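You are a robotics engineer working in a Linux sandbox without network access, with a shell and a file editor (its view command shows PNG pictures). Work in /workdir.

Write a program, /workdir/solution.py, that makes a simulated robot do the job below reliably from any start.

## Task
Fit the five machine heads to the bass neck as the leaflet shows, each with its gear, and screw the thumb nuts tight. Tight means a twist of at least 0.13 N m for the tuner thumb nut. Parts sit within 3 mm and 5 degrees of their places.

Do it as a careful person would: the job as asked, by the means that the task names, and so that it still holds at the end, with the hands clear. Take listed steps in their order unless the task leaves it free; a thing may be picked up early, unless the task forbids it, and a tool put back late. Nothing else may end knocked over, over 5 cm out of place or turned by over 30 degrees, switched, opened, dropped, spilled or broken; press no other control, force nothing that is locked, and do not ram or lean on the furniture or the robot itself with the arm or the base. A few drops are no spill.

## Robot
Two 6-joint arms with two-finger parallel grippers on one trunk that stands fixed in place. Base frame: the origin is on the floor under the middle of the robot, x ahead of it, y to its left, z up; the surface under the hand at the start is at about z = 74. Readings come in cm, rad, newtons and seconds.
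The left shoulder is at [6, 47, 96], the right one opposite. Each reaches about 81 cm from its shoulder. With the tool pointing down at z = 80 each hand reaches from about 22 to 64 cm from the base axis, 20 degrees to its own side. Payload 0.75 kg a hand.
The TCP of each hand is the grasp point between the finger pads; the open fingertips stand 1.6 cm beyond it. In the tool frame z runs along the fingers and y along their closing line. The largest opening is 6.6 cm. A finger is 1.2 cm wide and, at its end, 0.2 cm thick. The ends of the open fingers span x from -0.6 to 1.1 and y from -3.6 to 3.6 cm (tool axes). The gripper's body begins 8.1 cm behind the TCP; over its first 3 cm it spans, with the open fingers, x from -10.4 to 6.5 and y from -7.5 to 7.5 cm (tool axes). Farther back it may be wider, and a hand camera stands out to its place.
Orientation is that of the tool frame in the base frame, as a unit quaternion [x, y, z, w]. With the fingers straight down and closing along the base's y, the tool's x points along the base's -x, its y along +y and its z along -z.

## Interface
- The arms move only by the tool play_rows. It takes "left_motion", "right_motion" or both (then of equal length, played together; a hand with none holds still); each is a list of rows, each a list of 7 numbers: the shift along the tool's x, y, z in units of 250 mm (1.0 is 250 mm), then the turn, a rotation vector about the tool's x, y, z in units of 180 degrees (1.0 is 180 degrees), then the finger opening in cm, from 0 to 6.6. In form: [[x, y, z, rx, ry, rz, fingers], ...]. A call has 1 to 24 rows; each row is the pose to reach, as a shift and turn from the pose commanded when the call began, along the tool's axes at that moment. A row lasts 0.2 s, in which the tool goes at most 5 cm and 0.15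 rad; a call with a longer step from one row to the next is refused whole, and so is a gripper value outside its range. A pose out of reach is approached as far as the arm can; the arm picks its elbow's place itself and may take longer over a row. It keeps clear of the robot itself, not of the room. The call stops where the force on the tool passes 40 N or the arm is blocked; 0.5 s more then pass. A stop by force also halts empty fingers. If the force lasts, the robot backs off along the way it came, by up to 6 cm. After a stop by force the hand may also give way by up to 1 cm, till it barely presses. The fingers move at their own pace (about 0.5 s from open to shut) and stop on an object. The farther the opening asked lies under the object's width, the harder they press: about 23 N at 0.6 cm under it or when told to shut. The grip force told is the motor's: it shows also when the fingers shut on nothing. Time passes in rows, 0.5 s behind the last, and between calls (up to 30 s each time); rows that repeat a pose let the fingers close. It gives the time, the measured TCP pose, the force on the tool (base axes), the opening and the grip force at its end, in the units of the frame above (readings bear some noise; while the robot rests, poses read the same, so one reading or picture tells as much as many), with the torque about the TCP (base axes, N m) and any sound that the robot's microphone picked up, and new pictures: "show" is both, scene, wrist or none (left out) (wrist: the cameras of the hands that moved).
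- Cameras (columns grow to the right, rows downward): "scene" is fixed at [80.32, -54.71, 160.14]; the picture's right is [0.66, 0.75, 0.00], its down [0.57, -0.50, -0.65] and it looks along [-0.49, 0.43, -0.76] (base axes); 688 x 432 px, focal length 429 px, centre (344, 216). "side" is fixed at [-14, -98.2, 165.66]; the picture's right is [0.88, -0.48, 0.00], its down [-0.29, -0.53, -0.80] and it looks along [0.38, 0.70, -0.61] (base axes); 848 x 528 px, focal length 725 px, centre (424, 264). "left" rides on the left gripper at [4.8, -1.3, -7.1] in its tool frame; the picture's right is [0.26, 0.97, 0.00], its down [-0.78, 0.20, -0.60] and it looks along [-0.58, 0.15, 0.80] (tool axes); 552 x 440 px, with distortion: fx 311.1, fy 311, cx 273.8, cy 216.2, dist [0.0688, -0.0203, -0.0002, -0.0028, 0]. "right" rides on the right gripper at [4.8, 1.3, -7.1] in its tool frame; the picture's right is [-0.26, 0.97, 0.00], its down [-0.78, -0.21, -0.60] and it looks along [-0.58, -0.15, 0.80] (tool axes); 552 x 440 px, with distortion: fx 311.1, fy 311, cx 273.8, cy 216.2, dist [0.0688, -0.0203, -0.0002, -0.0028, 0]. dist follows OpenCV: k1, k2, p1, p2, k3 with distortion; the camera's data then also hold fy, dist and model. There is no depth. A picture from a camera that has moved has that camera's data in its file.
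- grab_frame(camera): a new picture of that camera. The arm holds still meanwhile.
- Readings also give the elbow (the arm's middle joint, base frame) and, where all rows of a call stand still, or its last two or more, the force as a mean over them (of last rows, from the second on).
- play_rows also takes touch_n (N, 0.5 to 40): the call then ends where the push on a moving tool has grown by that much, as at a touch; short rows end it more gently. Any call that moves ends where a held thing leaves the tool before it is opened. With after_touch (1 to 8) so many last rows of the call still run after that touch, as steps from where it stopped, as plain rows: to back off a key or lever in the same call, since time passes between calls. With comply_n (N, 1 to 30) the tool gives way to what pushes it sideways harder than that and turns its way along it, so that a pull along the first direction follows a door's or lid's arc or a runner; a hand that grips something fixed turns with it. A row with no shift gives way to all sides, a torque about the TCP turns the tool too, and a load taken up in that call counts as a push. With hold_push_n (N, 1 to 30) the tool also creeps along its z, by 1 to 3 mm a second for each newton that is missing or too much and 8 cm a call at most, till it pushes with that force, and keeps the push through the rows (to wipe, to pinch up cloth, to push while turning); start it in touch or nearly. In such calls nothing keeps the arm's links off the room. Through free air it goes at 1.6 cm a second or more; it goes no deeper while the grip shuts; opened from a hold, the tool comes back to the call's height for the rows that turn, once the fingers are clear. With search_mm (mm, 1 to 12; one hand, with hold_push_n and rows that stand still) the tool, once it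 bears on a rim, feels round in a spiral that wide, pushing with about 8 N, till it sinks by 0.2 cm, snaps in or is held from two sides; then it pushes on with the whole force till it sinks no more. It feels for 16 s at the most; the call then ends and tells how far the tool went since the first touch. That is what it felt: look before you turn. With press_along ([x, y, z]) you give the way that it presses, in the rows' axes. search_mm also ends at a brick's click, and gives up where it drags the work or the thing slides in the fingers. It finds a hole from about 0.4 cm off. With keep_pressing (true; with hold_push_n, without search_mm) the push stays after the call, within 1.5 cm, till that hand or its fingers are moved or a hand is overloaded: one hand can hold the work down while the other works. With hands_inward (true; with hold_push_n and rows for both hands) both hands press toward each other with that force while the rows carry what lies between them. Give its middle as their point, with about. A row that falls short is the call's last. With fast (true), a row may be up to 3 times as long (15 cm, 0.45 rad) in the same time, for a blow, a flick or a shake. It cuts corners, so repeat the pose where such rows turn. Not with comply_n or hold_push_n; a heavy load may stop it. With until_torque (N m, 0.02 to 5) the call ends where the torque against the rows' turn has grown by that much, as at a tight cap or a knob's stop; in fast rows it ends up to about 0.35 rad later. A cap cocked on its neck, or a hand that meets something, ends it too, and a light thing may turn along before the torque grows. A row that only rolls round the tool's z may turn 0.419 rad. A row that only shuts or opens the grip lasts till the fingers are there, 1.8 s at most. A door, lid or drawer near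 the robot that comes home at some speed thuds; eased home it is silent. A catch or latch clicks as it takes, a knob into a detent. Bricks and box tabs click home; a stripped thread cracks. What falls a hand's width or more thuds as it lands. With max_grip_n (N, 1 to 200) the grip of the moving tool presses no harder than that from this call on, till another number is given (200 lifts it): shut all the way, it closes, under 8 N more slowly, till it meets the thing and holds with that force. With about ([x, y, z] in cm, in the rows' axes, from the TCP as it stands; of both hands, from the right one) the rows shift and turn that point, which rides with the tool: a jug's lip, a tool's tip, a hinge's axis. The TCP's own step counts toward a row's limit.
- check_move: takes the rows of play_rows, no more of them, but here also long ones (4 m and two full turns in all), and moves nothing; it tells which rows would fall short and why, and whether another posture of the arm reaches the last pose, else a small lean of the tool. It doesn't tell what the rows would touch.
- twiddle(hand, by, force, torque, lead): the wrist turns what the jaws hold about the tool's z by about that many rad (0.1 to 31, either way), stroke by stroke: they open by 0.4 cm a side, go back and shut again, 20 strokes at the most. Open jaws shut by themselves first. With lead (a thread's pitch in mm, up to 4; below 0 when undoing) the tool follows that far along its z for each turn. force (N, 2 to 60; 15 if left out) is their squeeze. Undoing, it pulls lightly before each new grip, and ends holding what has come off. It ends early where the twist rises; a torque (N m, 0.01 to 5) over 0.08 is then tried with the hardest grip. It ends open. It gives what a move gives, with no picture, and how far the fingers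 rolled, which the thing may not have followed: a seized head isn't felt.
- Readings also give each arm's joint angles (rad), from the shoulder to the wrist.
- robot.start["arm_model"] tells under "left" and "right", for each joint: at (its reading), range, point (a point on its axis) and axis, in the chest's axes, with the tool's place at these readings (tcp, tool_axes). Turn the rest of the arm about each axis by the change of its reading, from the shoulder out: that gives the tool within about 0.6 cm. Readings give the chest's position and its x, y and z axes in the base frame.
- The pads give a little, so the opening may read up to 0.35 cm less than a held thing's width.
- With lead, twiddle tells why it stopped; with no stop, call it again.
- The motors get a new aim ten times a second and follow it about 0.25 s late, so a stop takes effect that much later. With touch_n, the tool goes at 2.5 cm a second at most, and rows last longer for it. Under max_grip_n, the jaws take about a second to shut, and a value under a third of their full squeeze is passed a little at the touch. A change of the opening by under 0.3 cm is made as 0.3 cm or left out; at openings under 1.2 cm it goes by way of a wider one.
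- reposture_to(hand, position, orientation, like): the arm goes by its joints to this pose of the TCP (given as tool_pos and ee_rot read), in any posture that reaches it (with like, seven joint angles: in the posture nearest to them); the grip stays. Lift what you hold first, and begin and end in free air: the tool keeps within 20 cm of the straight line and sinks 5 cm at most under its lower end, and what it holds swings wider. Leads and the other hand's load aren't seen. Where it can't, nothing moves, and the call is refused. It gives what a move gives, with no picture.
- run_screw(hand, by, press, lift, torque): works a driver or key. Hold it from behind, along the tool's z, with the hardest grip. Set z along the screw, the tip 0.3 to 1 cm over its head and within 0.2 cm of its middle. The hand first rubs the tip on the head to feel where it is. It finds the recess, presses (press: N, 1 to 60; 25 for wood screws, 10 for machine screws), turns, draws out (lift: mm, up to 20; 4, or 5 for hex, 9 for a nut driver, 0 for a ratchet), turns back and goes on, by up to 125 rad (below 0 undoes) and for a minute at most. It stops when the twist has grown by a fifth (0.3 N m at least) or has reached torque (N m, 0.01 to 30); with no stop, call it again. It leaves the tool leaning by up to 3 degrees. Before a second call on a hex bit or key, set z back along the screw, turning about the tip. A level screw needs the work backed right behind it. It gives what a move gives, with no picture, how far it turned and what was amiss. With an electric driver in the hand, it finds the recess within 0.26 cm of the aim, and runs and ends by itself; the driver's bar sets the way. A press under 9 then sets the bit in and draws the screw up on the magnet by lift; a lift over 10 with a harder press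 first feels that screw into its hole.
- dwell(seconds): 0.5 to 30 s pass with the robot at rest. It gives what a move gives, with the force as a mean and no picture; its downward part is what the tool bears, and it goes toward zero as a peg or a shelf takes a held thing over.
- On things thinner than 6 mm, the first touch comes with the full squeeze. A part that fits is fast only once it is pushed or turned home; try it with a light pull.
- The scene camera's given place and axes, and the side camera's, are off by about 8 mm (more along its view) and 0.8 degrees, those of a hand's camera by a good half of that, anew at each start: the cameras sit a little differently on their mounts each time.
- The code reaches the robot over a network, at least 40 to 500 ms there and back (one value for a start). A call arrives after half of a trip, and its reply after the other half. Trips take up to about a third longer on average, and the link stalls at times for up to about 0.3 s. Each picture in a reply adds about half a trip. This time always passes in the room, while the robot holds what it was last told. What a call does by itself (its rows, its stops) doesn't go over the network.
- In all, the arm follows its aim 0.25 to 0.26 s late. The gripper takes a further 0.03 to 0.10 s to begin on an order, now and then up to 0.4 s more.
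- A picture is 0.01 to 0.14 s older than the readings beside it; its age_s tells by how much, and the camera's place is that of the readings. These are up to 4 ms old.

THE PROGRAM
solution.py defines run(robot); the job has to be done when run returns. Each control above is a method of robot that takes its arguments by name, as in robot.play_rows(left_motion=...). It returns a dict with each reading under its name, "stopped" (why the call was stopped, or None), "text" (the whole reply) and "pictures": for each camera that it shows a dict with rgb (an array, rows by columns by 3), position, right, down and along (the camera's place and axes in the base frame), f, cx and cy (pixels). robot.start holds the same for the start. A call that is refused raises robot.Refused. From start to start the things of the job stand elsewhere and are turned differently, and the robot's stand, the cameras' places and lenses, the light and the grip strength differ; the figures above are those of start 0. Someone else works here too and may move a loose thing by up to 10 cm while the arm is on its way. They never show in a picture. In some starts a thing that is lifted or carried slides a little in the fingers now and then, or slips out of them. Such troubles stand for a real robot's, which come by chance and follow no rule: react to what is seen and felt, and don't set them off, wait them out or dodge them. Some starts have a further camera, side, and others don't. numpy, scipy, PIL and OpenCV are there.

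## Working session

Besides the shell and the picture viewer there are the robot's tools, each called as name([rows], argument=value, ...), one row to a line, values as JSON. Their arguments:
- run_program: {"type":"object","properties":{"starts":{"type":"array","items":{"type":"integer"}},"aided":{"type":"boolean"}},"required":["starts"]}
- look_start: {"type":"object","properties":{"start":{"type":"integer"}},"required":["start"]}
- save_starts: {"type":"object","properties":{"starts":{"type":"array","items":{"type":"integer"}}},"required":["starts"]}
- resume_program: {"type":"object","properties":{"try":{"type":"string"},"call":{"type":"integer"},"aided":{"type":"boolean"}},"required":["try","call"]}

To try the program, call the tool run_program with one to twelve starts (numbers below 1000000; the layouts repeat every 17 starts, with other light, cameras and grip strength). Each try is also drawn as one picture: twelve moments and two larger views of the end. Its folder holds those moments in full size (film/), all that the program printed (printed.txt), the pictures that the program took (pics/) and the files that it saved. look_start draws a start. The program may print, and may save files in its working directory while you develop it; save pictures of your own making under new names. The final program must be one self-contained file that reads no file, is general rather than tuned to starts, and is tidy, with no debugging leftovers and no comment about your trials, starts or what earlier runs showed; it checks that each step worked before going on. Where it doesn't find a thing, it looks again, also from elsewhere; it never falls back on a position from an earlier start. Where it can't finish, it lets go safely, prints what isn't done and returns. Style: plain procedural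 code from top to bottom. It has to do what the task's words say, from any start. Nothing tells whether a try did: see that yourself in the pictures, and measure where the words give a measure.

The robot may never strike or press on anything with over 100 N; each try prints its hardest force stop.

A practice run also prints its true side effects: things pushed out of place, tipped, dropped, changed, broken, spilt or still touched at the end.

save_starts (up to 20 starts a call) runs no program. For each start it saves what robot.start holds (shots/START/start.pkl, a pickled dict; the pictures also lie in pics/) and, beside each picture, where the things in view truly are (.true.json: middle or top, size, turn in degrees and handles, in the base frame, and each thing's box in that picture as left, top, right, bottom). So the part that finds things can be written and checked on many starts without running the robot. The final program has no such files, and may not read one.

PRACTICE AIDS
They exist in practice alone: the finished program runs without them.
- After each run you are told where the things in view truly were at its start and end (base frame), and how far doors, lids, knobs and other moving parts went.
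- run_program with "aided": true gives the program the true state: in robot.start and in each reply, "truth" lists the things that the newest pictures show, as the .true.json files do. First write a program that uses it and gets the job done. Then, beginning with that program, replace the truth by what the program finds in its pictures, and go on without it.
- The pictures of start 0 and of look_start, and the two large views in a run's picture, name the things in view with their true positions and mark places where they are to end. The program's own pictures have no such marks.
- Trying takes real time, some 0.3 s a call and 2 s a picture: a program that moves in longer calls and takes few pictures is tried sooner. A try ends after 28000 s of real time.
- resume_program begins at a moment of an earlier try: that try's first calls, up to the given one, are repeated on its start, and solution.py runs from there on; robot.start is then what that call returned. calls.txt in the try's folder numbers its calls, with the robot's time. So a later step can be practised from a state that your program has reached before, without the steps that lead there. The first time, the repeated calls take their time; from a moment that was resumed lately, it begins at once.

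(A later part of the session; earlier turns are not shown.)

```bash
cd /workdir; cat src/10_math.py src/20_arm.py src/30_camera.py src/35_room.py
```

```text
"""Fit five machine heads, their gears and their thumb nuts to the bass neck.

Lengths are in cm. Places are given in the board's frame: its origin is on the floor under
the middle of the work board, x runs across the board away from the robot, y along it toward
the headstock, z up. Each arm is calibrated against the holes in the headstock and the racks.
"""
from types import SimpleNamespace

import cv2
import numpy as np
from scipy import ndimage
from scipy.spatial.transform import Rotation

inv, norm = np.linalg.inv, np.linalg.norm
UP = np.array([0.0, 0.0, 1.0])
DOWN = np.diag([-1.0, 1.0, -1.0])
job = SimpleNamespace()


class Trouble(Exception):
    """A step that did not work."""


# ---------------------------------------------------------------- poses

def turn(vector):
    return cv2.Rodrigues(np.asarray(vector, float))[0]


def turn_of(R):
    return Rotation.from_matrix(R[..., :3, :3]).as_rotvec()


def rot_x(a):
    return turn([a, 0, 0])


def rot_y(a):
    return turn([0, a, 0])


def rot_z(a):
    return turn([0, 0, a])


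def unit(v):
    return np.asarray(v, float) / norm(v, axis=-1, keepdims=True)


def wrap(a):
    return (a + np.pi) % (2 * np.pi) - np.pi


def pose(R=np.eye(3), p=(0, 0, 0)):
    T = np.eye(4)
    T[:3, :3], T[:3, 3] = R, p
    return T


def shifted(T, by):
    return pose(p=by) @ T


def turned(T, vector, about):
    R = turn(vector)
    return pose(R, about - R @ about) @ T


def nudged(T, x):
    """T moved in its own axes by a shift x[:3] and a turn x[3:]."""
    return T @ pose(turn(x[3:6]), x[:3])


def apply(T, points):
    return np.asarray(points, float) @ T[:3, :3].T + T[:3, 3]


def blend(A, B, share):
    R = turn(turn_of(B[:3, :3] @ A[:3, :3].T) * share) @ A[:3, :3]
    return pose(R, A[:3, 3] + (B[:3, 3] - A[:3, 3]) * share)


def gap(A, B):
    """Distance and angle between two poses."""
    cos = (np.trace(A[:3, :3].T @ B[:3, :3]) - 1) / 2
    return norm(A[:3, 3] - B[:3, 3]), np.arccos(np.clip(cos, -1, 1))


def solve(residual, x, spread, scale, rounds=4):
    """Robust least squares with a Gaussian prior about zero; gives x and its information."""
    x, prior = np.array(x, float), np.diag(1 / np.square(spread))
    for _ in range(rounds):
        r = residual(x)
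        J = np.stack([(residual(x + 1e-5 * e) - r) / 1e-5 for e in np.eye(len(x))], 1) / scale
        w = 1 / (1 + (r / (2 * scale)) ** 2)
        information = J.T @ (J * w[:, None]) + prior
        x -= np.linalg.solve(information, J.T @ (w * r / scale) + prior @ x)
    return x, information


# ---------------------------------------------------------------- the arms

SIDE = {"left": -1, "right": 1}
OTHER = {"left": "right", "right": "left"}
UPPER_ARM, FOREARM, HAND, ELBOW_OFFSET = 30.59, 30.0, 19.975, 0.1974
LOWEST = np.array([-2.95, -1.7, 0.42, -2.95, 0.16, -2.98])
HIGHEST = np.array([2.95, 1.2, 2.98, 2.95, 2.14, 2.98])
FRICTION = np.array([4.5, 14.0, 2.0, 1.0, 0.5, 2.5]) / 1000   # rad by which a joint trails its aim
WIDE = 6.6


def shoulder(hand):
    return np.array([6.0, -47.0 * SIDE[hand], 96.0])


def links(hand, q):
    """Axis and place of each joint, and the tool's pose, in the base frame."""
    s, start = SIDE[hand], shoulder(hand)
    A = rot_z(s * q[0])
    elbow = start + A @ rot_y(q[1] + ELBOW_OFFSET)[:, 2] * UPPER_ARM
    B = A @ rot_y(q[1] + q[2])
    wrist = elbow + B[:, 2] * FOREARM
    C = B @ rot_z(s * q[3])
    R = C @ rot_y(q[4]) @ rot_z(s * q[5])
    axes = np.array([s * UP, A[:, 1], A[:, 1], s * B[:, 2], C[:, 1], s * R[:, 2]])
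    return axes, np.array([start, start, elbow, wrist, wrist, wrist]), pose(R, wrist + R[:, 2] * HAND)


def forward(hand, q):
    return links(hand, q)[2]


def jacobian(hand, q):
    axes, places, T = links(hand, q)
    return np.vstack([np.cross(axes, T[:3, 3] - places).T, axes.T])


def inverse(hand, T):
    """Joint angles for one or many tool poses in the base frame; a stretched arm if too far."""
    s = SIDE[hand]
    w = T[..., :3, 3] - T[..., :3, 2] * HAND - shoulder(hand)
    d = norm(w, axis=-1)
    swing, slope = np.arctan2(w[..., 1], w[..., 0]), np.arccos(w[..., 2] / d)
    a = np.arccos(np.clip((UPPER_ARM ** 2 + d * d - FOREARM ** 2) / (2 * UPPER_ARM * d), -1, 1))
    b = np.arccos(np.clip((FOREARM ** 2 + d * d - UPPER_ARM ** 2) / (2 * FOREARM * d), -1, 1))
    forearm = Rotation.from_euler("ZY", np.stack([swing, slope + b], -1)).as_matrix()
    M = np.swapaxes(forearm, -1, -2) @ T[..., :3, :3]
    return np.stack([s * swing, slope - a - ELBOW_OFFSET, a + b + ELBOW_OFFSET,
                     s * np.arctan2(M[..., 1, 2], M[..., 0, 2]), np.arccos(np.clip(M[..., 2, 2], -1, 1)),
                     s * np.arctan2(M[..., 2, 1], -M[..., 2, 0])], -1)


def slack(q):
    """How far the joint nearest to the end of its useful range is from it."""
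    return (np.minimum(q - LOWEST, HIGHEST - q) * [1, 1.5, 1, 1, 1, 1]).min(-1)


def true_pose(hand, q, calibration=None):
    """Where the tool truly is on the board when its joints read q."""
    c = job.arm[hand].calibration if calibration is None else calibration
    return shifted(forward(hand, q + c[:6]), -c[12:15])


def joints_for(hand, T):
    """The joint readings that truly put the tool at T."""
    c = job.arm[hand].calibration
    return inverse(hand, shifted(T, c[12:15])) - c[:6]


def tool(hand):
    return true_pose(hand, job.arm[hand].q)


def note(reply):
    job.reply = reply
    for hand, arm in job.arm.items():
        arm.read = pose(Rotation.from_quat(reply[hand + "_ee_rot"]).as_matrix(), reply[hand + "_tool_pos"])
        arm.joints = np.delete(reply[hand + "_joint angles"], 2)
        arm.q, arm.width = reading(hand, arm.read), reply[hand + "_width"]
        arm.force, arm.moment = np.array(reply[hand + "_contact_force"]), np.array(reply[hand + "_moment"])


def reading(hand, T):
    """The joint angles of a pose that the arm has just read, with its wrist bent as it is."""
    q = inverse(hand, T)
    if job.arm[hand].joints[4] < 0:
        q[3:] = wrap(q[3] + np.pi), -q[4], wrap(q[5] + np.pi)
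    return q


def play(hand, aims, openings=None, **options):
    """Send tool aims (base frame) as rows. Gives the reason if the robot stopped."""
    arm = job.arm[hand]
    openings = np.broadcast_to(arm.opening if openings is None else openings, len(aims))
    show, done = options.pop("show", None), 0
    while done < len(aims):
        rows = []
        for aim, opening in zip(aims[done:done + 24], openings[done:]):
            D = inv(arm.aim) @ aim
            if norm(turn_of(D)) > 2.6:
                break
            rows.append([round(float(v), 8) for v in (*D[:3, 3] / 25, *turn_of(D) / np.pi, opening)])
        done += len(rows)
        if show and done == len(aims):
            options["show"] = show
        note(job.robot.play_rows(**{hand + "_motion": rows}, **options))
        arm.aim, arm.opening = aims[done - 1], float(openings[done - 1])
        if job.reply["stopped"] or "out of reach" in job.reply["text"]:
            arm.aim, arm.bias = arm.read, np.zeros(6)
            return job.reply["stopped"] or "out of reach"
    return None


def aims_for(hand, path):
    """Aims that lead through these joint readings, each joint ahead by its friction and its usual miss."""
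    arm = job.arm[hand]
    last, aims = arm.q.copy(), []
    for q in path:
        moves = abs(q - last) > 0.0003
        arm.way[moves], last[moves] = np.sign(q - last)[moves], q[moves]
        aim, before = forward(hand, q + arm.bias + arm.way * FRICTION), aims[-1] if aims else arm.aim
        steps = int(max(gap(before, aim) / np.array([4.8, 0.145]))) + 1
        aims += [blend(before, aim, (k + 1) / steps) for k in range(steps)]
    return aims


def follow(hand, path, opening=None, learn=0.6):
    """Set the fingers, go through joint readings and learn from the miss at the end."""
    arm, aims = job.arm[hand], aims_for(hand, path)
    q0 = arm.q  # DEV
    waits = 0 if opening in (None, arm.opening) else 2
    stopped = play(hand, [arm.aim] * waits + aims + aims[-1:], opening)
    LOG.append(dict(tag='follow', hand=hand, n=job.robot.n, q0=q0, path=np.array(path), aims=inverse(hand, np.array(aims)), q=arm.q, way=arm.way.copy(), bias=arm.bias.copy(), stopped=stopped, held=bool(arm.part), force=arm.force))  # DEV
    if stopped:
        raise Trouble("the %s hand was stopped: %s" % (hand, stopped))
    J = jacobian(hand, arm.q) * np.repeat([1, 10], 3)[:, None]
    miss = np.linalg.solve(J.T @ J + np.eye(6), J.T @ J @ wrap(path[-1] - arm.q))
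    arm.bias = np.clip(arm.bias + learn * miss, -0.04, 0.04)


def between(start, goal, step):
    n = int(max(gap(start, goal) / np.array([step, 0.05 * step]))) + 1
    return np.array([blend(start, goal, (k + 1) / n) for k in range(n)])


def move(hand, goal, step=1.0, learn=0.6):
    """Move the tool straight to the goal."""
    path = joints_for(hand, between(tool(hand), goal, step))
    if abs(np.diff(np.vstack([job.arm[hand].q, path]), axis=0)).max() > 1:
        raise Trouble("the %s arm can't go straight there" % hand)
    follow(hand, path, learn=learn)


def set_fingers(hand, opening, **options):
    play(hand, [job.arm[hand].aim] * 2, opening, **options)
    return job.arm[hand].width


# ---------------------------------------------------------------- pictures

def nominal_mount(hand):
    s = SIDE[hand]
    axes = [[-s * 0.2563, -0.776, -0.5766], [0.9666, -s * 0.2056, -s * 0.1527], [0, -0.5966, 0.8026]]
    return pose(Rotation.from_matrix(axes).as_matrix(), [4.8, 1.3 * s, -7.05])


MOUNT = {hand: nominal_mount(hand) for hand in SIDE}
MAT_TINT = (0.65, -0.08)


def tints(rgb):
    """How much redder and how much bluer than green each pixel is."""
    level = np.log(rgb.astype(np.float32) + 6)
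    return level[..., 0] - level[..., 1], level[..., 2] - level[..., 1]


def as_view(hand, picture):
    """A hand camera's picture together with the joint readings that belong to it."""
    arm = job.arm[hand]
    axes = Rotation.from_matrix(np.stack([picture[k] for k in ("right", "down", "along")], 1)).as_matrix()
    q = reading(hand, pose(axes @ MOUNT[hand][:3, :3].T, arm.read[:3, 3]))
    K = np.array([[picture["f"], 0, picture["cx"]], [0, picture["fy"], picture["cy"]], [0, 0, 1]])
    rgb = np.asarray(picture["rgb"], np.uint8)
    red, blue = tints(cv2.resize(rgb, None, fx=0.2, fy=0.2, interpolation=cv2.INTER_AREA))
    mat = (red > 0.4) & (abs(blue) < 0.22)
    if mat.mean() > 0.1:
        arm.casts.append([np.median(red[mat]) - MAT_TINT[0], 0, np.median(blue[mat]) - MAT_TINT[1]])
    return SimpleNamespace(hand=hand, q=q, width=arm.width, K=K, dist=np.array(picture["dist"], float), rgb=rgb, maps={},
                           gains=np.exp(-np.median(arm.casts[-15:], 0)).astype(np.float32),
                           other=(job.arm[OTHER[hand]].q, job.arm[OTHER[hand]].width))


def snap(hand, opening=None):
    play(hand, [job.arm[hand].aim], opening, show="wrist")
    return as_view(hand, job.reply["pictures"][hand])


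def mount(hand, calibration=None):
    c = job.arm[hand].calibration if calibration is None else calibration
    return nudged(MOUNT[hand], c[6:12])


def camera(view, calibration=None):
    return true_pose(view.hand, view.q, calibration) @ mount(view.hand, calibration)


def project(view, points):
    """Pixels of points given in the camera's frame."""
    depth = np.maximum(points[..., 2], 0.3)
    x, y = points[..., 0] / depth, points[..., 1] / depth
    k1, k2, p1, p2 = view.dist[:4]
    r = np.minimum(x * x + y * y, 2.0)
    g = 1 + k1 * r + k2 * r * r
    flat = np.stack([x * g + 2 * p1 * x * y + p2 * (r + 2 * x * x), y * g + p1 * (r + 2 * y * y) + 2 * p2 * x * y], -1)
    return flat * np.diag(view.K)[:2] + view.K[:2, 2]


def on_level(view, C, pixels, z):
    """Where the rays through these pixels meet the level z."""
    flat = cv2.undistortPoints(np.asarray(pixels, float).reshape(-1, 1, 2), view.K, view.dist)[:, 0]
    rays = np.c_[flat, np.ones(len(flat))] @ C[:3, :3].T
    return C[:3, 3] + rays * ((z - C[2, 3]) / np.minimum(rays[:, 2], -0.02))[:, None]


def in_frame(view, pixels, margin=3):
    return ((pixels > margin) & (pixels < np.array(view.rgb.shape[1::-1]) - 1 - margin)).all(-1)


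def sample(image, pixels):
    pixels = pixels.astype(np.float32)
    return cv2.remap(image, pixels[..., 0], pixels[..., 1], cv2.INTER_LINEAR, borderMode=cv2.BORDER_REPLICATE)


def circle(radius, n, z=0.0):
    a = np.arange(n) * 2 * np.pi / n
    return np.stack([radius * np.cos(a), radius * np.sin(a), np.full(n, z)], 1)


# ---------------------------------------------------------------- keeping clear

def box(low, high):
    low, high = np.array(low, float), np.array(high, float)
    return SimpleNamespace(T=pose(p=(low + high) / 2), half=(high - low) / 2, round=False)


def rod(start, end, radius):
    start, end = np.array(start, float), np.array(end, float)
    R = Rotation.align_vectors([end - start], [UP])[0].as_matrix()
    return SimpleNamespace(T=pose(R, (start + end) / 2), half=np.array([radius, radius, norm(end - start) / 2]), round=True)


def plank(start, end, width, low, high):
    """A level box on the left of the line from start to end."""
    along = end - start
    return placed(pose(rot_z(np.arctan2(along[1], along[0])), [*start, 0]), [box([0, 0, low], [norm(along), width, high])])[0]


def placed(T, solids):
    return [SimpleNamespace(T=T @ s.T, half=s.half, round=s.round) for s in solids]


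def shrunk(solids, by):
    return [SimpleNamespace(T=s.T, half=s.half - by, round=s.round) for s in solids]


def distance(solids, points, enough=6.0):
    """How far each point is from the nearest solid, up to enough; below zero inside one."""
    flat = np.ascontiguousarray(points.reshape(-1, 3).T, np.float32)
    least = np.full(flat.shape[1], enough, np.float32)
    lowest, highest = flat.min(1, initial=1e6), flat.max(1, initial=-1e6)
    for s in solids:
        R, middle, half = (v.astype(np.float32) for v in (s.T[:3, :3], s.T[:3, 3], s.half))
        reach = abs(R) @ half + np.float32(enough)
        low, high = middle - reach, middle + reach
        if (low < highest).all() and (high > lowest).all():
            near = np.flatnonzero(((flat > low[:, None]) & (flat < high[:, None])).all(0))
            x, y, z = abs(R.T @ (flat[:, near] - middle[:, None]))
            x, y, z = (np.hypot(x, y) - half[0], -enough, z - half[2]) if s.round else (x - half[0], y - half[1], z - half[2])
            outside = np.sqrt(np.maximum(x, 0) ** 2 + np.maximum(y, 0) ** 2 + np.maximum(z, 0) ** 2)
            least[near] = np.minimum(least[near], outside + np.minimum(np.maximum(np.maximum(x, y), z), 0))
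    return least.reshape(points.shape[:-1])


TABLE_TOP, MAT_TOP, RACK_TOP, NECK_TOP = 74.0, 75.3, 78.7, 79.2
PEGS = [np.array([-6.2, -3.5 - 5.6 * k, 76.1]) for k in range(5)]
BENCH = [box([-22, -200, 50], [200, 200, TABLE_TOP]), box([-17, -53, 60], [17, 53, MAT_TOP])]
HEADSTOCK_EDGE = np.array([(6.3, 3), (8.3, 7.3), (8.5, 17), (7.5, 22.5), (4.6, 26.2), (1.5, 26.2), (-0.2, 23.5), (-0.3, 16), (-1, 8.3), (1.6, 3)])
NECK = [rod([3.95 + side * heel, -50, z], [3.95 + side * top, 4, z], radius)
        for side in (-1, 1) for heel, top, z, radius in [(2.65, 1.35, 77.8, 0.9), (1.3, 0.5, 78.15, 1.1)]] + [
    box([0.3, -1.5, 75], [7.6, 1.5, 78.1]), box([-1, -47, 75], [9, -41, 78.2]), box([1.6, 3, 77.6], [6.3, 23.6, NECK_TOP])] + [
    plank(start, end, 2.6, 77.6, NECK_TOP) for start, end in zip(HEADSTOCK_EDGE, HEADSTOCK_EDGE[1:])]
RACKS = [box([-6.1, 38.6, 75], [-1.9, 51.3, RACK_TOP]), box([9.9, 31.4, 75], [14.1, 51.3, RACK_TOP])]
LEAFLET, CLOTH = box([18, -25, 74], [45, 25, 100]), box([19, 25, 74], [45, 70, 80])
WOOD = BENCH[1:] + NECK + RACKS
FURNITURE = BENCH + NECK + RACKS + [LEAFLET, CLOTH] + [rod(peg - UP, peg + 0.3 * UP, 0.6) for peg in PEGS]
STAND = [box([-30, -70, 0], [16, 70, 89.3]), rod([0, 0, 89], [0, 0, 180], 7)] + [   # the robot's own, in the base frame
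    rod(shoulder(hand) - 8 * UP, shoulder(hand) + 4 * UP, 9) for hand in SIDE]
CLUTTER = box([-22, -60, 74], [18, 70, 81.8])   # all that may lie on the bench

# A finger in the tool's frame, from its tip back: z, least x, greatest x, thickness.
FINGER = np.array([[1.62, -0.12, 0.9, 0.17], [0, -0.8, 1.35, 0.68], [-2, -1.55, 1.95, 1.45],
                   [-4, -2.3, 2.55, 2.1], [-5.4, -2.7, 3.3, 2.25], [-6.3, -2.5, 3.1, 2.25]])
LEVELS = np.array([1.62, 1.1, 0.5, -0.2, -1, -2, -3, -4, -5.4, -6.3])
# The fingers' rail, the camera, the motor's housing and the wrist.
BODY = [box([-3.5, -7.6, -9.5], [2.7, 7.6, -7.3]), box([2.7, -2.5, -9], [6.7, 2.5, -6.6]),
        box([-11, -2.5, -13.7], [-3.5, 2.5, -9.3]), box([-4, -4, -22], [4, 4, -9.5])]


def corners(xs, ys, zs):
    return np.array([[x, y, z] for x in xs for y in ys for z in zs], float)


def skin(solids, spacing):
    """Points on the surface of these solids."""
    points = []
    for s in solids:
        grid = corners(*[np.linspace(-1, 1, int(2 * half / spacing) + 2) for half in s.half])
        grid = grid[abs(grid).max(1) == 1]
        if s.round:
            grid[:, :2] *= (abs(grid[:, :2]).max(1) / (norm(grid[:, :2], axis=1) + 1e-9))[:, None]
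        points.append(apply(s.T, grid * s.half))
    return np.vstack(points)


BODY_POINTS = np.vstack([skin(BODY[:3], 2.3), skin(BODY[3:], 6)])


def finger(side, opening, levels=LEVELS):
    rows = np.stack([np.interp(-levels, -FINGER[:, 0], column) for column in FINGER.T], 1)
    return np.array([[low + (high - low) * x, side * (opening / 2 + y * thick), z]
                     for z, low, high, thick in rows for x in (0, 0.5, 1) for y in (0, 1)])


def gripper_points(opening):
    return np.vstack([finger(-1, opening), finger(1, opening), BODY_POINTS])


def hand_points(hand, opening):
    """Points on the gripper and on what it holds."""
    arm = job.arm[hand]
    held = [apply(arm.hold, skin(arm.part.shape.solids, 1.0))] if arm.part else []
    return np.vstack([gripper_points(opening)] + held)


def gripper_solids(opening):
    rings = [finger(side, opening).reshape(len(LEVELS), -1, 3) for side in (-1, 1)]
    return BODY + [box(f[k:k + 2].min((0, 1)), f[k:k + 2].max((0, 1))) for f in rings for k in range(len(LEVELS) - 1)]


def arm_solids(hand):
    arm = job.arm[hand]
    start, _, elbow, wrist = links(hand, arm.q + arm.calibration[:6])[1][:4] - arm.calibration[12:15] + [0, 0, 1e-6]
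    held = placed(arm.hold, arm.part.shape.solids) if arm.part else []
    return [rod(start, elbow, 4.5), rod(elbow, wrist, 4.5)] + placed(tool(hand), gripper_solids(arm.width) + held)


def part_solids(but=None):
    """The parts that no hand holds."""
    free = [p for p in job.parts if p is not but and all(p is not arm.part for arm in job.arm.values())]
    return [s for p in free for s in placed(p.T, p.shape.solids)]


def obstacles(but=None):
    board = np.mean([arm.calibration[12:15] for arm in job.arm.values()], 0)
    return FURNITURE + placed(pose(p=-board), STAND) + part_solids(but)


def room(poses, points, solids, enough=3.0):
    """For each tool pose, how much room these points of the tool have, up to enough; those farther back need more."""
    places = points @ np.swapaxes(poses[:, :3, :3], 1, 2) + poses[:, None, :3, 3]
    return (distance(solids, places, enough + 1.2) - 0.08 * np.clip(1.62 - points[:, 2], 0, 15)).min(1, initial=enough)


def joint_way(a, b):
    n = int(abs(b - a).max() / 0.05) + 1
    return a + (b - a) * (np.arange(1, n + 1) / n)[:, None]


def thinned(hand, path):
    """As few of these joint readings as the longest row allows."""
    kept, poses, last, q = [], [forward(hand, q) for q in path], job.arm[hand].read, job.arm[hand].q
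    for k, T in enumerate(poses):
        if k == len(path) - 1 or max(*gap(last, poses[k + 1]) / np.array([4.2, 0.125]), *abs(path[k + 1] - q) / 0.25) > 1:
            kept.append(path[k])
            last, q = T, path[k]
    return kept


def way_out(hand, q, rise, back):
    """Joint readings from q upward, and then back toward the shoulder."""
    T = true_pose(hand, q)
    home = unit((shoulder(hand) - forward(hand, q)[:3, 3]) * [1, 1, 0])
    shares = np.linspace(0, 1, int(rise + back) + 1)[1:, None]
    offsets = rise * np.sqrt(shares) * UP + back * shares ** 2 * home
    return np.vstack([q] + [joints_for(hand, shifted(T, by)) for by in offsets])


def travel(hand, goal, opening=None):
    """Go to the goal, over whatever lies between."""
    arm = job.arm[hand]
    points = hand_points(hand, max(arm.width, opening or 0))
    ends = [arm.q, joints_for(hand, goal)]
    near = obstacles() + arm_solids(OTHER[hand])
    need = min(1.0, *room(np.array([tool(hand), goal]), points, near) - 0.15)
    short = gap(tool(hand), goal)[0] < 8
    for rise, back in [(0, 0), (3, 0), (6, 0), (6, 4), (10, 0), (10, 6), (15, 4), (15, 12), (5, 15), (22, 12)]:
        outs = [way_out(hand, q, rise, back) for q in ends]
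        if any(slack(out).min() < min(slack(out[0]) - 0.01, 0) or abs(np.diff(out, axis=0)).max(initial=0) > 0.6 for out in outs):
            continue
        across = joint_way(outs[0][-1], outs[1][-1])
        path = np.vstack([outs[0][1:], across, outs[1][-2::-1]])
        over = np.array([true_pose(hand, q) for q in across[::2]])
        if (short or room(over, points, [CLUTTER]).min() > 0.5) and \
                room(np.array([true_pose(hand, q) for q in path]), points, near).min() > need:
            return follow(hand, thinned(hand, path), opening)
    raise Trouble("no free way for the %s hand" % hand)


def park(hand):
    s = SIDE[hand]
    goal = true_pose(hand, inverse(hand, pose(rot_z(s * 0.3) @ DOWN, [27, -s * 42, 100])))
    if gap(tool(hand), goal)[0] > 3:
        travel(hand, goal)
```

```bash
cd /workdir; cat src/40_holes.py src/45_survey.py src/50_shapes.py
```

```text
# ---------------------------------------------------------------- the board and the calibration

PIN = np.array([0.0, 1.9, 0.0])
# Seats of a machine head, its paddle along the seat's x: the far side of the headstock comes first.
SEATS = [pose(rot_z(a), [x, y, NECK_TOP]) for x, y, a in
         [(6.1, 17.4, 0), (6.1, 11.6, 0), (1.9, 9.6, np.pi), (1.9, 15.4, np.pi), (1.9, 21.2, np.pi)]]
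RACK_SEATS = [pose(rot_z(np.pi), [x, y, RACK_TOP]) for x, y in
              [(-4.0, 41.8), (-4.0, 49.0), (12.0, 34.6), (12.0, 41.8), (12.0, 49.0)]]
HOLES = np.array([apply(T, p) for T in SEATS + RACK_SEATS for p in (np.zeros(3), PIN)])
HOLE_RADII = np.array([0.747, 0.252] * 5 + [0.782, 0.317] * 5)
HEADSTOCK = HOLES[:10].mean(0)
# Expected size of: the joints' offsets, the camera's shift and turn on its mount, the board's place,
# and the shift of the racks against the neck.
CALIBRATION_SPREAD = np.array([0.1, 0.02, 0.02, 0.06, 0.06, 0.04, 0.6, 0.6, 0.6, 0.009, 0.009, 0.009, 300, 300, 1, 0.15, 0.15, 0.05])


def dark_spots(view):
    """Pixel place and radius of each round dark spot on a bright ground."""
    green = cv2.GaussianBlur(view.rgb[..., 1].astype(np.float32), (0, 0), 0.6)
    ground = cv2.morphologyEx(green, cv2.MORPH_CLOSE, np.ones((51, 51), np.uint8))
    spots = []
    for share in (0.72, 0.55):
        dark = ((green < share * ground) & (ground > 100)).astype(np.uint8)
        for contour in cv2.findContours(dark, cv2.RETR_LIST, cv2.CHAIN_APPROX_NONE)[0]:
            if len(contour) < 7:
                continue
            middle, (short, long), _ = cv2.fitEllipse(contour)
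            if 0.35 * long < short and long < 60 and abs(cv2.contourArea(contour) / (np.pi * short * long / 4) - 1) < 0.1:
                if all(norm(np.subtract(middle, s[:2])) > 3 for s in spots):
                    spots.append((*middle, long / 2 + 0.5))
    return np.array(spots).reshape(-1, 3)


def hole_middle(view, C, k, near):
    """The pixel of hole k's middle, from its rim about the pixel near; None if the rim isn't whole."""
    local = apply(inv(C), HOLES[k] + np.vstack([circle(HOLE_RADII[k], 32), np.zeros(3)]))
    pixels = project(view, local)
    rim, middle = pixels[:-1], pixels[-1]
    along = np.roll(rim, 1, 0) - np.roll(rim, -1, 0)
    out = unit(np.stack([along[:, 1], -along[:, 0]], 1))
    out *= np.sign(((rim - middle) * out).sum(1))[:, None]
    bright = view.maps.setdefault("bright", view.rgb[..., :2].mean(2, dtype=np.float32))
    shift, steps = near - rim.mean(0), np.arange(-3.5, 3.6, 0.25)
    for _ in range(2):
        line = sample(bright, (rim + shift)[:, None] + steps[:, None] * out[:, None])
        rise, at = line[:, 8:] - line[:, :-8], steps[4:-4]
        top = rise.max(1)
        w = np.maximum(rise - top[:, None] / 2, 0) * (abs(at - at[rise.argmax(1)][:, None]) < 1.6) + 1e-9
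        offset, A = (w * at).sum(1) / w.sum(1), np.c_[out, np.ones(32)]
        good = (top > 10) & in_frame(view, rim + shift)
        if good.sum() < 28:
            return None
        fit = np.linalg.lstsq(A[good], offset[good], rcond=None)[0]
        shift += fit[:2]
    return middle + shift if (A @ fit - offset)[good].std() < 0.4 and abs(fit[2]) < 1.3 else None


def match_holes(view, reach, enough):
    """Tell which dark spots are which holes, if the board lies within reach of where it is thought."""
    C, spots = camera(view), dark_spots(view)
    if len(spots) < enough:
        return None
    places = on_level(view, C, spots[:, :2], NECK_TOP - 0.2)
    radii = spots[:, 2] * apply(inv(C), places)[:, 2] / view.K[0, 0]
    alike = abs(np.log(np.maximum(radii, 0.01)[:, None] / HOLE_RADII)) < 0.45
    tries = []
    for i, k in zip(*np.nonzero(alike & (HOLE_RADII > 0.5))):
        shift = (places[i] - HOLES[k]) * [1, 1, 0]
        for angle in (0, -0.06, 0.06) if reach > 1 else (0,):
            if norm(shift) < reach:
                moved = apply(turned(pose(p=-shift), [0, 0, angle], HOLES[k]), places)
                miss = norm(moved[:, None, :2] - HOLES[:, :2], axis=2) + 9 * ~alike
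                tries.append((np.maximum(1 - (miss.min(0) / 0.8) ** 2, 0).sum(), shift, miss))
    if not tries:
        return None
    score, shift, miss = max(tries, key=lambda t: t[0])
    rival = max([t[0] for t in tries if norm(t[1] - shift) > 1.5], default=0)
    if score < 0.75 * enough or score < rival + 1:
        return None
    middles = {k: hole_middle(view, shifted(C, -shift), k, spots[miss[:, k].argmin(), :2])
               for k in np.nonzero(miss.min(0) < 0.8)[0]}
    view.holes = {k: p for k, p in middles.items() if p is not None}
    return shift if len(view.holes) >= enough - 1 else None


def hole_misses(view, calibration):
    k = np.array(list(view.holes))
    seen = project(view, apply(inv(camera(view, calibration)), HOLES[k] + (k >= 10)[:, None] * calibration[15:18]))
    return (seen - np.array(list(view.holes.values()))).ravel()


def calibrate(hand, view):
    """Use the holes in this picture, if there are any, to improve the arm's calibration."""
    arm = job.arm[hand]
    n = len(arm.views)
    shift = match_holes(view, 40 if n == 0 else 3.5 if n < 5 else 1.0, 7 if n == 0 else 5 if n < 5 else 3)
    if shift is None:
        return False
    start = arm.calibration.copy()
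    if n == 0:
        start[12:15] += shift
    views = arm.views + [view]

    def misses(c):
        return np.concatenate([hole_misses(v, c) for v in views])

    rough = solve(misses, start, CALIBRATION_SPREAD, 10.0, 4)[0] if n < 6 else start
    calibration, information = solve(misses, rough, CALIBRATION_SPREAD, 0.4, 3)
    if np.median(abs(hole_misses(view, calibration))) > 1.5:
        return False
    arm.views, arm.calibration, arm.information = views, calibration, information
    return True


def axes_for(lean, toward, roll):
    """Axes whose z points down, leaning toward a bearing, and whose x points away from the bearing roll."""
    return turn(lean * np.array([np.sin(toward), -np.cos(toward), 0])) @ rot_z(roll) @ DOWN


LOOKING = 4.2   # the least opening that leaves the camera a free view between the fingers
BEARINGS = np.arange(-180, 180, 20) * np.pi / 180
CAMERA_AXES = np.array([axes_for(lean, toward, roll) for lean in (0.15, 0.4, 0.65, 0.85)
                        for toward in BEARINGS[::1 if lean > 0.5 else 2] for roll in BEARINGS])


def viewpoints(hand, target, distance_, steepest):
    """Tool poses from which the hand's camera has a free view of the target."""
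    R = CAMERA_AXES[-CAMERA_AXES[:, 2, 2] > np.cos(steepest)]
    C = np.tile(np.eye(4), (len(R), 1, 1))
    C[:, :3, :3], C[:, :3, 3] = R, target - R @ (distance_ * unit([0, -0.12, 1]))
    T = C @ inv(mount(hand))
    sight = target + unit(C[:, None, :3, 3] - target) * np.arange(1.5, 9)[:, None]
    T = T[(slack(joints_for(hand, T)) > 0.1) & (distance(FURNITURE, sight, 1).min(1) > 0.6)]
    return T[room(T, gripper_points(max(job.arm[hand].width, LOOKING))[::2], obstacles()) > 1.8]


def look(hand, target, distance_, count=1, steepest=0.9):
    """Pictures of the target from well different directions."""
    park(OTHER[hand])
    arm = job.arm[hand]
    for farther in (1, 1.2, 1.5, 1.9):
        choices = viewpoints(hand, target, distance_ * farther, steepest)
        if len(choices) > 15:
            break
    if not len(choices):
        raise Trouble("the %s hand's camera can't get a view" % hand)
    joints, directions = joints_for(hand, choices), unit((choices @ mount(hand))[:, :3, 3] - target)
    views, apart = [], np.full(len(choices), 1.0)
    for _ in range(count):
        k = np.argmax(apart - 0.1 * abs(joints - arm.q).max(1) + 0.3 * np.minimum(slack(joints), 0.4))
        travel(hand, choices[k])
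        views.append(snap(hand, max(arm.opening, LOOKING)))
        apart = np.minimum(apart, norm(directions - directions[k], axis=1))
    return views


def find_board(hand):
    """Look about until the holes of the headstock are found."""
    s = SIDE[hand]
    for x, y in [(51, 3), (51, 3 + 10 * s), (51, 3 - 10 * s), (60, 0), (42, 0), (55, -20), (55, 25)]:
        for roll, distance_ in ((0.5 * s, 30), (1.0 * s, 25)):
            R = axes_for(0.05, roll, roll)
            q = inverse(hand, pose(R, [x, y, NECK_TOP] - R @ apply(MOUNT[hand], [0, 0, distance_])))
            if slack(q) > -0.1:
                follow(hand, thinned(hand, joint_way(job.arm[hand].q, q)))
                if calibrate(hand, snap(hand)):
                    return
    raise Trouble("the %s hand's camera doesn't find the headstock" % hand)


def calibrate_arm(hand, count=10):
    """Take the pictures of the holes that teach the most about the arm."""
    arm = job.arm[hand]
    random, choices, lessons = np.random.default_rng(0), [], []
    targets = [(HEADSTOCK, d) for d in (15, 17, 19, 22, 26)] + [(HOLES[10:14].mean(0), 20), (HOLES[14:].mean(0), 22)]
    for target, distance_ in targets[:7 if hand == "left" else 5]:
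        poses = viewpoints(hand, target, distance_, 0.7)
        poses = poses[room(poses, gripper_points(WIDE)[::3], [CLUTTER]) > 2.5] if len(poses) else poses
        choices += list(random.permutation(poses)[:18])
    for T in choices:
        view = SimpleNamespace(**{**vars(arm.views[0]), "q": joints_for(hand, T), "maps": {}})
        pixels = project(view, apply(inv(camera(view)), HOLES))
        free = (pixels[:, 1] < 140) | (abs(pixels[:, 0] - view.K[0, 2]) < 0.45 * pixels[:, 1])
        view.holes = {k: pixels[k] for k in np.nonzero(in_frame(view, pixels, 15) & free)[0]}
        J = np.stack([hole_misses(view, arm.calibration + 1e-5 * e) / 1e-5 for e in np.eye(18)], 1) \
            if len(view.holes) > 5 else np.zeros((1, 18))
        lessons.append(J.T @ J / 0.5 ** 2)
    for _ in range(min(3 * count, len(choices))):
        if len(arm.views) >= count:
            return
        ways = abs(joints_for(hand, np.array(choices)) - arm.q).max(1)
        gains = np.linalg.slogdet(arm.information + np.array(lessons))[1] - np.linalg.slogdet(arm.information)[1]
        k = np.argmax(gains / (1 + ways * (3 if len(arm.views) < 3 else 0.5)))
        lessons.pop(k)
        try:
            travel(hand, choices.pop(k))
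        except Trouble:
            continue
        calibrate(hand, snap(hand))
    raise Trouble("the %s arm can't be calibrated" % hand)


# ---------------------------------------------------------------- the parts and their outlines in a picture

def drum(radius, low, high, at=(0, 0), n=24):
    return np.vstack([circle(radius, n, low), circle(radius, n, high)]) + [*at, 0]


def head_pieces():
    """A machine head as convex pieces: z along its stud, x toward its paddle, the origin under its plate."""
    ring = drum(0.42, 0, 0.17, n=12)
    plate = np.vstack([ring + [x, y, 0] for x in (-1.12, 1.12) for y in (-1.03, 2.11)])
    paddle = np.vstack([drum(0.94, -0.18, 0.18, n=32), drum(1, -0.09, 0.09, n=32)])
    a = np.arctan2(paddle[:, 1], paddle[:, 0])
    paddle[:, :2] *= (1 - 0.035 * np.cos(3 * a) - 0.013 * np.cos(5 * a))[:, None] * [1.527, 1.675]
    return [plate, np.vstack([drum(0.69, -3.01, 0), circle(0.62, 24, -3.08)]), drum(0.33, 0.17, 0.82), drum(0.21, 0.82, 1.5),
            drum(0.17, -0.54, 0, PIN[:2]), paddle + [5.35, 1.94, 0.69],
            drum(0.39, -1.23, 1.23, (1.94, 0.69))[:, [2, 0, 1]], drum(0.27, 1.47, 4.0, (1.94, 0.69))[:, [2, 0, 1]],
            corners((1.23, 1.47), (1.53, 2.35), (0.17, 1.16)), corners((-1.47, -1.23), (1.53, 2.35), (0.17, 1.16))]


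HEAD = SimpleNamespace(
    name="machine head", look="metal", size=7.0, faint=0.38, clear=0.48, middle=np.array([1.5, 1.0, 0.0]), pieces=head_pieces(),
    solids=[box([-1.54, -1.45, 0], [1.54, 2.53, 0.18]), rod([0, 0, -3.15], [0, 0, 0], 0.7), rod([0, 0, 0], [0, 0, 1.6], 0.34),
            rod([-1.25, 1.94, 0.69], [1.25, 1.94, 0.69], 0.42), rod([1.4, 1.94, 0.7], [4, 1.94, 0.7], 0.27),
            box([-1.48, 1.53, 0], [-1.22, 2.35, 1.17]), box([1.22, 1.53, 0], [1.48, 2.35, 1.17]),
            rod([5.3, 1.94, 0.5], [5.3, 1.94, 0.9], 1.68), rod([0, 1.9, -0.55], [0, 1.9, 0], 0.2)],
    core=np.vstack([corners((-1.1, 0, 1.1), (-1, 0.5, 2), [0.1]), corners((-0.3, 0.3), [0], (-1, -1.8, -2.7)), [[0, 0, 1.1]],
                    corners((-1, 0, 1, 2.2, 3.2), [1.94], [0.7]), circle(1.15, 8) + [5.35, 1.94, 0.69], [[5.35, 1.94, 0.69]]]),
    usual=RACK_SEATS, turns=Rotation.random(4000, random_state=0).as_matrix(), doubt=[1, 1, 1, 0.3, 0.3, 0.3])
AXIS_TURNS = np.array([np.eye(3)] + [rot_z(a) @ rot_y(tilt) for tilt in (0.5, 1.0, np.pi / 2) for a in np.arange(12) * np.pi / 6])
GEAR = SimpleNamespace(
    name="gear", look="brass", size=2.7, faint=0.5, clear=0.5, middle=np.array([0, 0, 0.35]), pieces=[drum(1.31, 0, 0.7, n=40)],
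    solids=[rod([0, 0, 0], [0, 0, 0.7], 1.36)], core=drum(1.1, 0.1, 0.6, n=8),
    usual=[pose(p=peg) for peg in PEGS], turns=AXIS_TURNS, doubt=[1, 1, 1, 0.2, 0.2, 1e-3])
NUT = SimpleNamespace(
    name="thumb nut", look="black", size=2.0, faint=0.55, clear=0.55, middle=np.array([0, 0, 0.55]),
    pieces=[np.vstack([drum(0.885, 0, 0.95, n=32), circle(0.78, 32, 1.1)])],
    solids=[rod([0, 0, 0], [0, 0, 1.1], 0.9)], core=drum(0.75, 0.12, 0.95, n=8),
    usual=[], turns=AXIS_TURNS, doubt=[1, 1, 1, 0.2, 0.2, 1e-3])
# Colour differences count in full at an edge; brightness, which highlights spoil, counts a little.
EDGE_COLOURS = {"metal": np.float32([[1, -0.5, 0.08], [-1, -0.5, 0.08], [0, 0.95, 0.05]]),
                "brass": np.float32([[0.3, -0.5, 0.1], [-0.3, -0.5, 0.1], [0, 1.0, 0.05]]),
                "black": np.float32([[0.6, 0, 0], [0, 0.6, 0], [0, 0, 0.4]])}


def hull_mask(view, hulls):
    mask = np.zeros(view.rgb.shape[:2], np.uint8)
    for hull in hulls:
        cv2.fillConvexPoly(mask, np.round(np.clip(hull, -3000, 3000) * 16).astype(np.int32), 1, shift=4)
    return mask


def hidden(view):
    """The pixels that the fingers of either hand cover."""
    if "hidden" not in view.maps:
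        levels, hulls = np.r_[1.62, np.arange(1, -6.1, -0.5)], []
        other = inv(camera(view)) @ true_pose(OTHER[view.hand], view.other[0])
        for M, width in [(inv(mount(view.hand)), view.width)] + [(other, view.other[1])] * int(other[2, 3] > 5):
            for side in (-1, 1):
                pixels = project(view, apply(M, finger(side, width, levels)))
                pixels = pixels.reshape(len(levels), -1, 2).astype(np.float32)
                hulls += [cv2.convexHull(np.vstack(pixels[k:k + 2]))[:, 0] for k in range(len(levels) - 1)]
        view.maps["hidden"] = cv2.dilate(hull_mask(view, hulls), np.ones((7, 7), np.uint8))
    return view.maps["hidden"]


def likeness(view, look):
    """For each pixel, 0 to 1: how much it looks like bright metal, brass or black plastic."""
    if look not in view.maps:
        rgb = cv2.GaussianBlur(view.rgb * view.gains, (0, 0), 0.7)
        red, blue = tints(rgb)
        green = rgb[..., 1]
        if look == "metal":
            like = np.exp(-0.5 * (np.where(red > 0, red / 0.25, red / 0.1) ** 2 + (np.minimum(blue - 0.03, 0) / 0.1) ** 2))
        elif look == "brass":
            like = np.maximum(np.clip((-blue - 0.25) / 0.25, 0, 1), np.clip((green - 225) / 20, 0, 1))
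        else:
            grey = np.clip((0.5 - red) / 0.25, 0, 1) * np.clip((red + 0.14) / 0.08, 0, 1) * np.clip((blue + 0.25) / 0.1, 0, 1)
            shade = rgb.max(2) / np.percentile(rgb.max(2)[::8, ::8], 65)
            like = np.maximum(grey * np.clip((180 - green) / 30, 0, 1), np.clip((0.44 - shade) / 0.16, 0, 1))
        view.maps[look] = like.astype(np.float32)
    return view.maps[look]


def outline(view, M, shape, spacing=2.5):
    """The visible outline of a part at M in the camera's frame: its points, their pixels and normals."""
    hulls, rows = [], []
    for piece in shape.pieces:
        pixels = project(view, apply(M, piece))
        order = cv2.convexHull(pixels.astype(np.float32), returnPoints=False)[:, 0]
        loop = np.r_[order, order[0]]
        sides = np.diff(pixels[loop], axis=0) + 1e-9
        length = np.r_[0, np.cumsum(norm(sides, axis=1))]
        at = np.arange(spacing / 2, min(length[-1], 2000), spacing)
        k = np.searchsorted(length, at) - 1
        share = ((at - length[k]) / (length[k + 1] - length[k]))[:, None]
        rows.append(np.c_[piece[loop[k]] * (1 - share) + piece[loop[k + 1]] * share, unit(sides[k][:, ::-1] * [1, -1])])
        hulls.append(pixels[order])
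    rows = np.vstack(rows)
    pixels = project(view, apply(M, rows[:, :3]))
    beside = pixels + 2.2 * rows[:, 3:]
    seen = in_frame(view, beside)
    x, y = np.round(beside[seen]).astype(int).T
    seen[seen] = (hull_mask(view, hulls) | hidden(view))[y, x] == 0
    C, local = camera(view), apply(M, rows[:, :3])
    seen &= distance(WOOD, apply(C, local - unit(local) * np.array([0.3, 1.2, 2.5])[:, None, None]), 0.1).min(0) > -0.15
    return rows[seen, :3], pixels[seen], rows[seen, 3:]


def edges(view, look, pixels, normals, reach):
    """How far along each normal the part's edge lies, and how clear it is."""
    if "edge " + look not in view.maps:
        view.maps["edge " + look] = (view.rgb * view.gains) @ EDGE_COLOURS[look]
    steps = np.arange(-reach - 2, reach + 2.1, 0.5)
    lines = pixels[:, None] + steps[:, None] * normals[:, None]
    colour, like, at = sample(view.maps["edge " + look], lines), sample(likeness(view, look), lines), steps[4:-4]
    change = norm(colour[:, 5:-3] - colour[:, 3:-5], axis=2)
    merit = np.sqrt(change) * np.maximum(like[:, :-8] - like[:, 8:] + 0.15, 0.02) * np.exp(-0.5 * (at / reach) ** 2)
    change *= abs(at - at[merit.argmax(1)][:, None]) < 1.3
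    w = np.maximum(change - change.max(1, keepdims=True) / 2, 0) + 1e-9
    return (w * at).sum(1) / w.sum(1), np.clip(merit.max(1) / 2, 0, 1)


def fit(shape, sights, T, spread, reaches, frame=None):
    """Fit a part's pose to sights, each a view with the pose of T's frame in its camera.

    The spread holds for shifts and turns in the given frame, or else in the part's own. The last unknown is by how
    many pixels the picture widens the part. Gives the pose and the share of the outline that lies on an edge.
    """
    frame = T if frame is None else frame
    x, share, inner = np.zeros(7), 0.0, inv(frame) @ T
    for reach in reaches:
        found = []
        for view, M in sights:
            points, pixels, normals = outline(view, M @ nudged(frame, x) @ inner, shape, max(2.0, reach / 2))
            if len(points):
                offset, weight = edges(view, shape.look, pixels, normals, reach)
                found.append((view, M, points, pixels + offset[:, None] * normals, normals, weight))
        if not found:
            return T, 0.0

        def misses(y):
            P = nudged(frame, y) @ inner
            return np.concatenate([(((project(view, apply(M @ P, points)) - goal) * normals).sum(1) + y[6]) * weight
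                                   for view, M, points, goal, normals, weight in found])

        x = solve(misses, x, [*spread, 0.3], max(reach / 5, 0.5), 2)[0]
        weight = np.concatenate([f[5] for f in found])
        share = np.mean(weight * (abs(misses(x)) < 1.2 * weight))
    return nudged(frame, x) @ inner, float(share)


def silhouette(view, M, shape):
    """The pixels that a part at M in the camera's frame covers."""
    return hull_mask(view, [cv2.convexHull(project(view, apply(M, piece)).astype(np.float32))[:, 0] for piece in shape.pieces])


def on_board(views):
    return [(view, inv(camera(view))) for view in views]


def in_hand(views):
    return [(view, inv(mount(view.hand))) for view in views]
```

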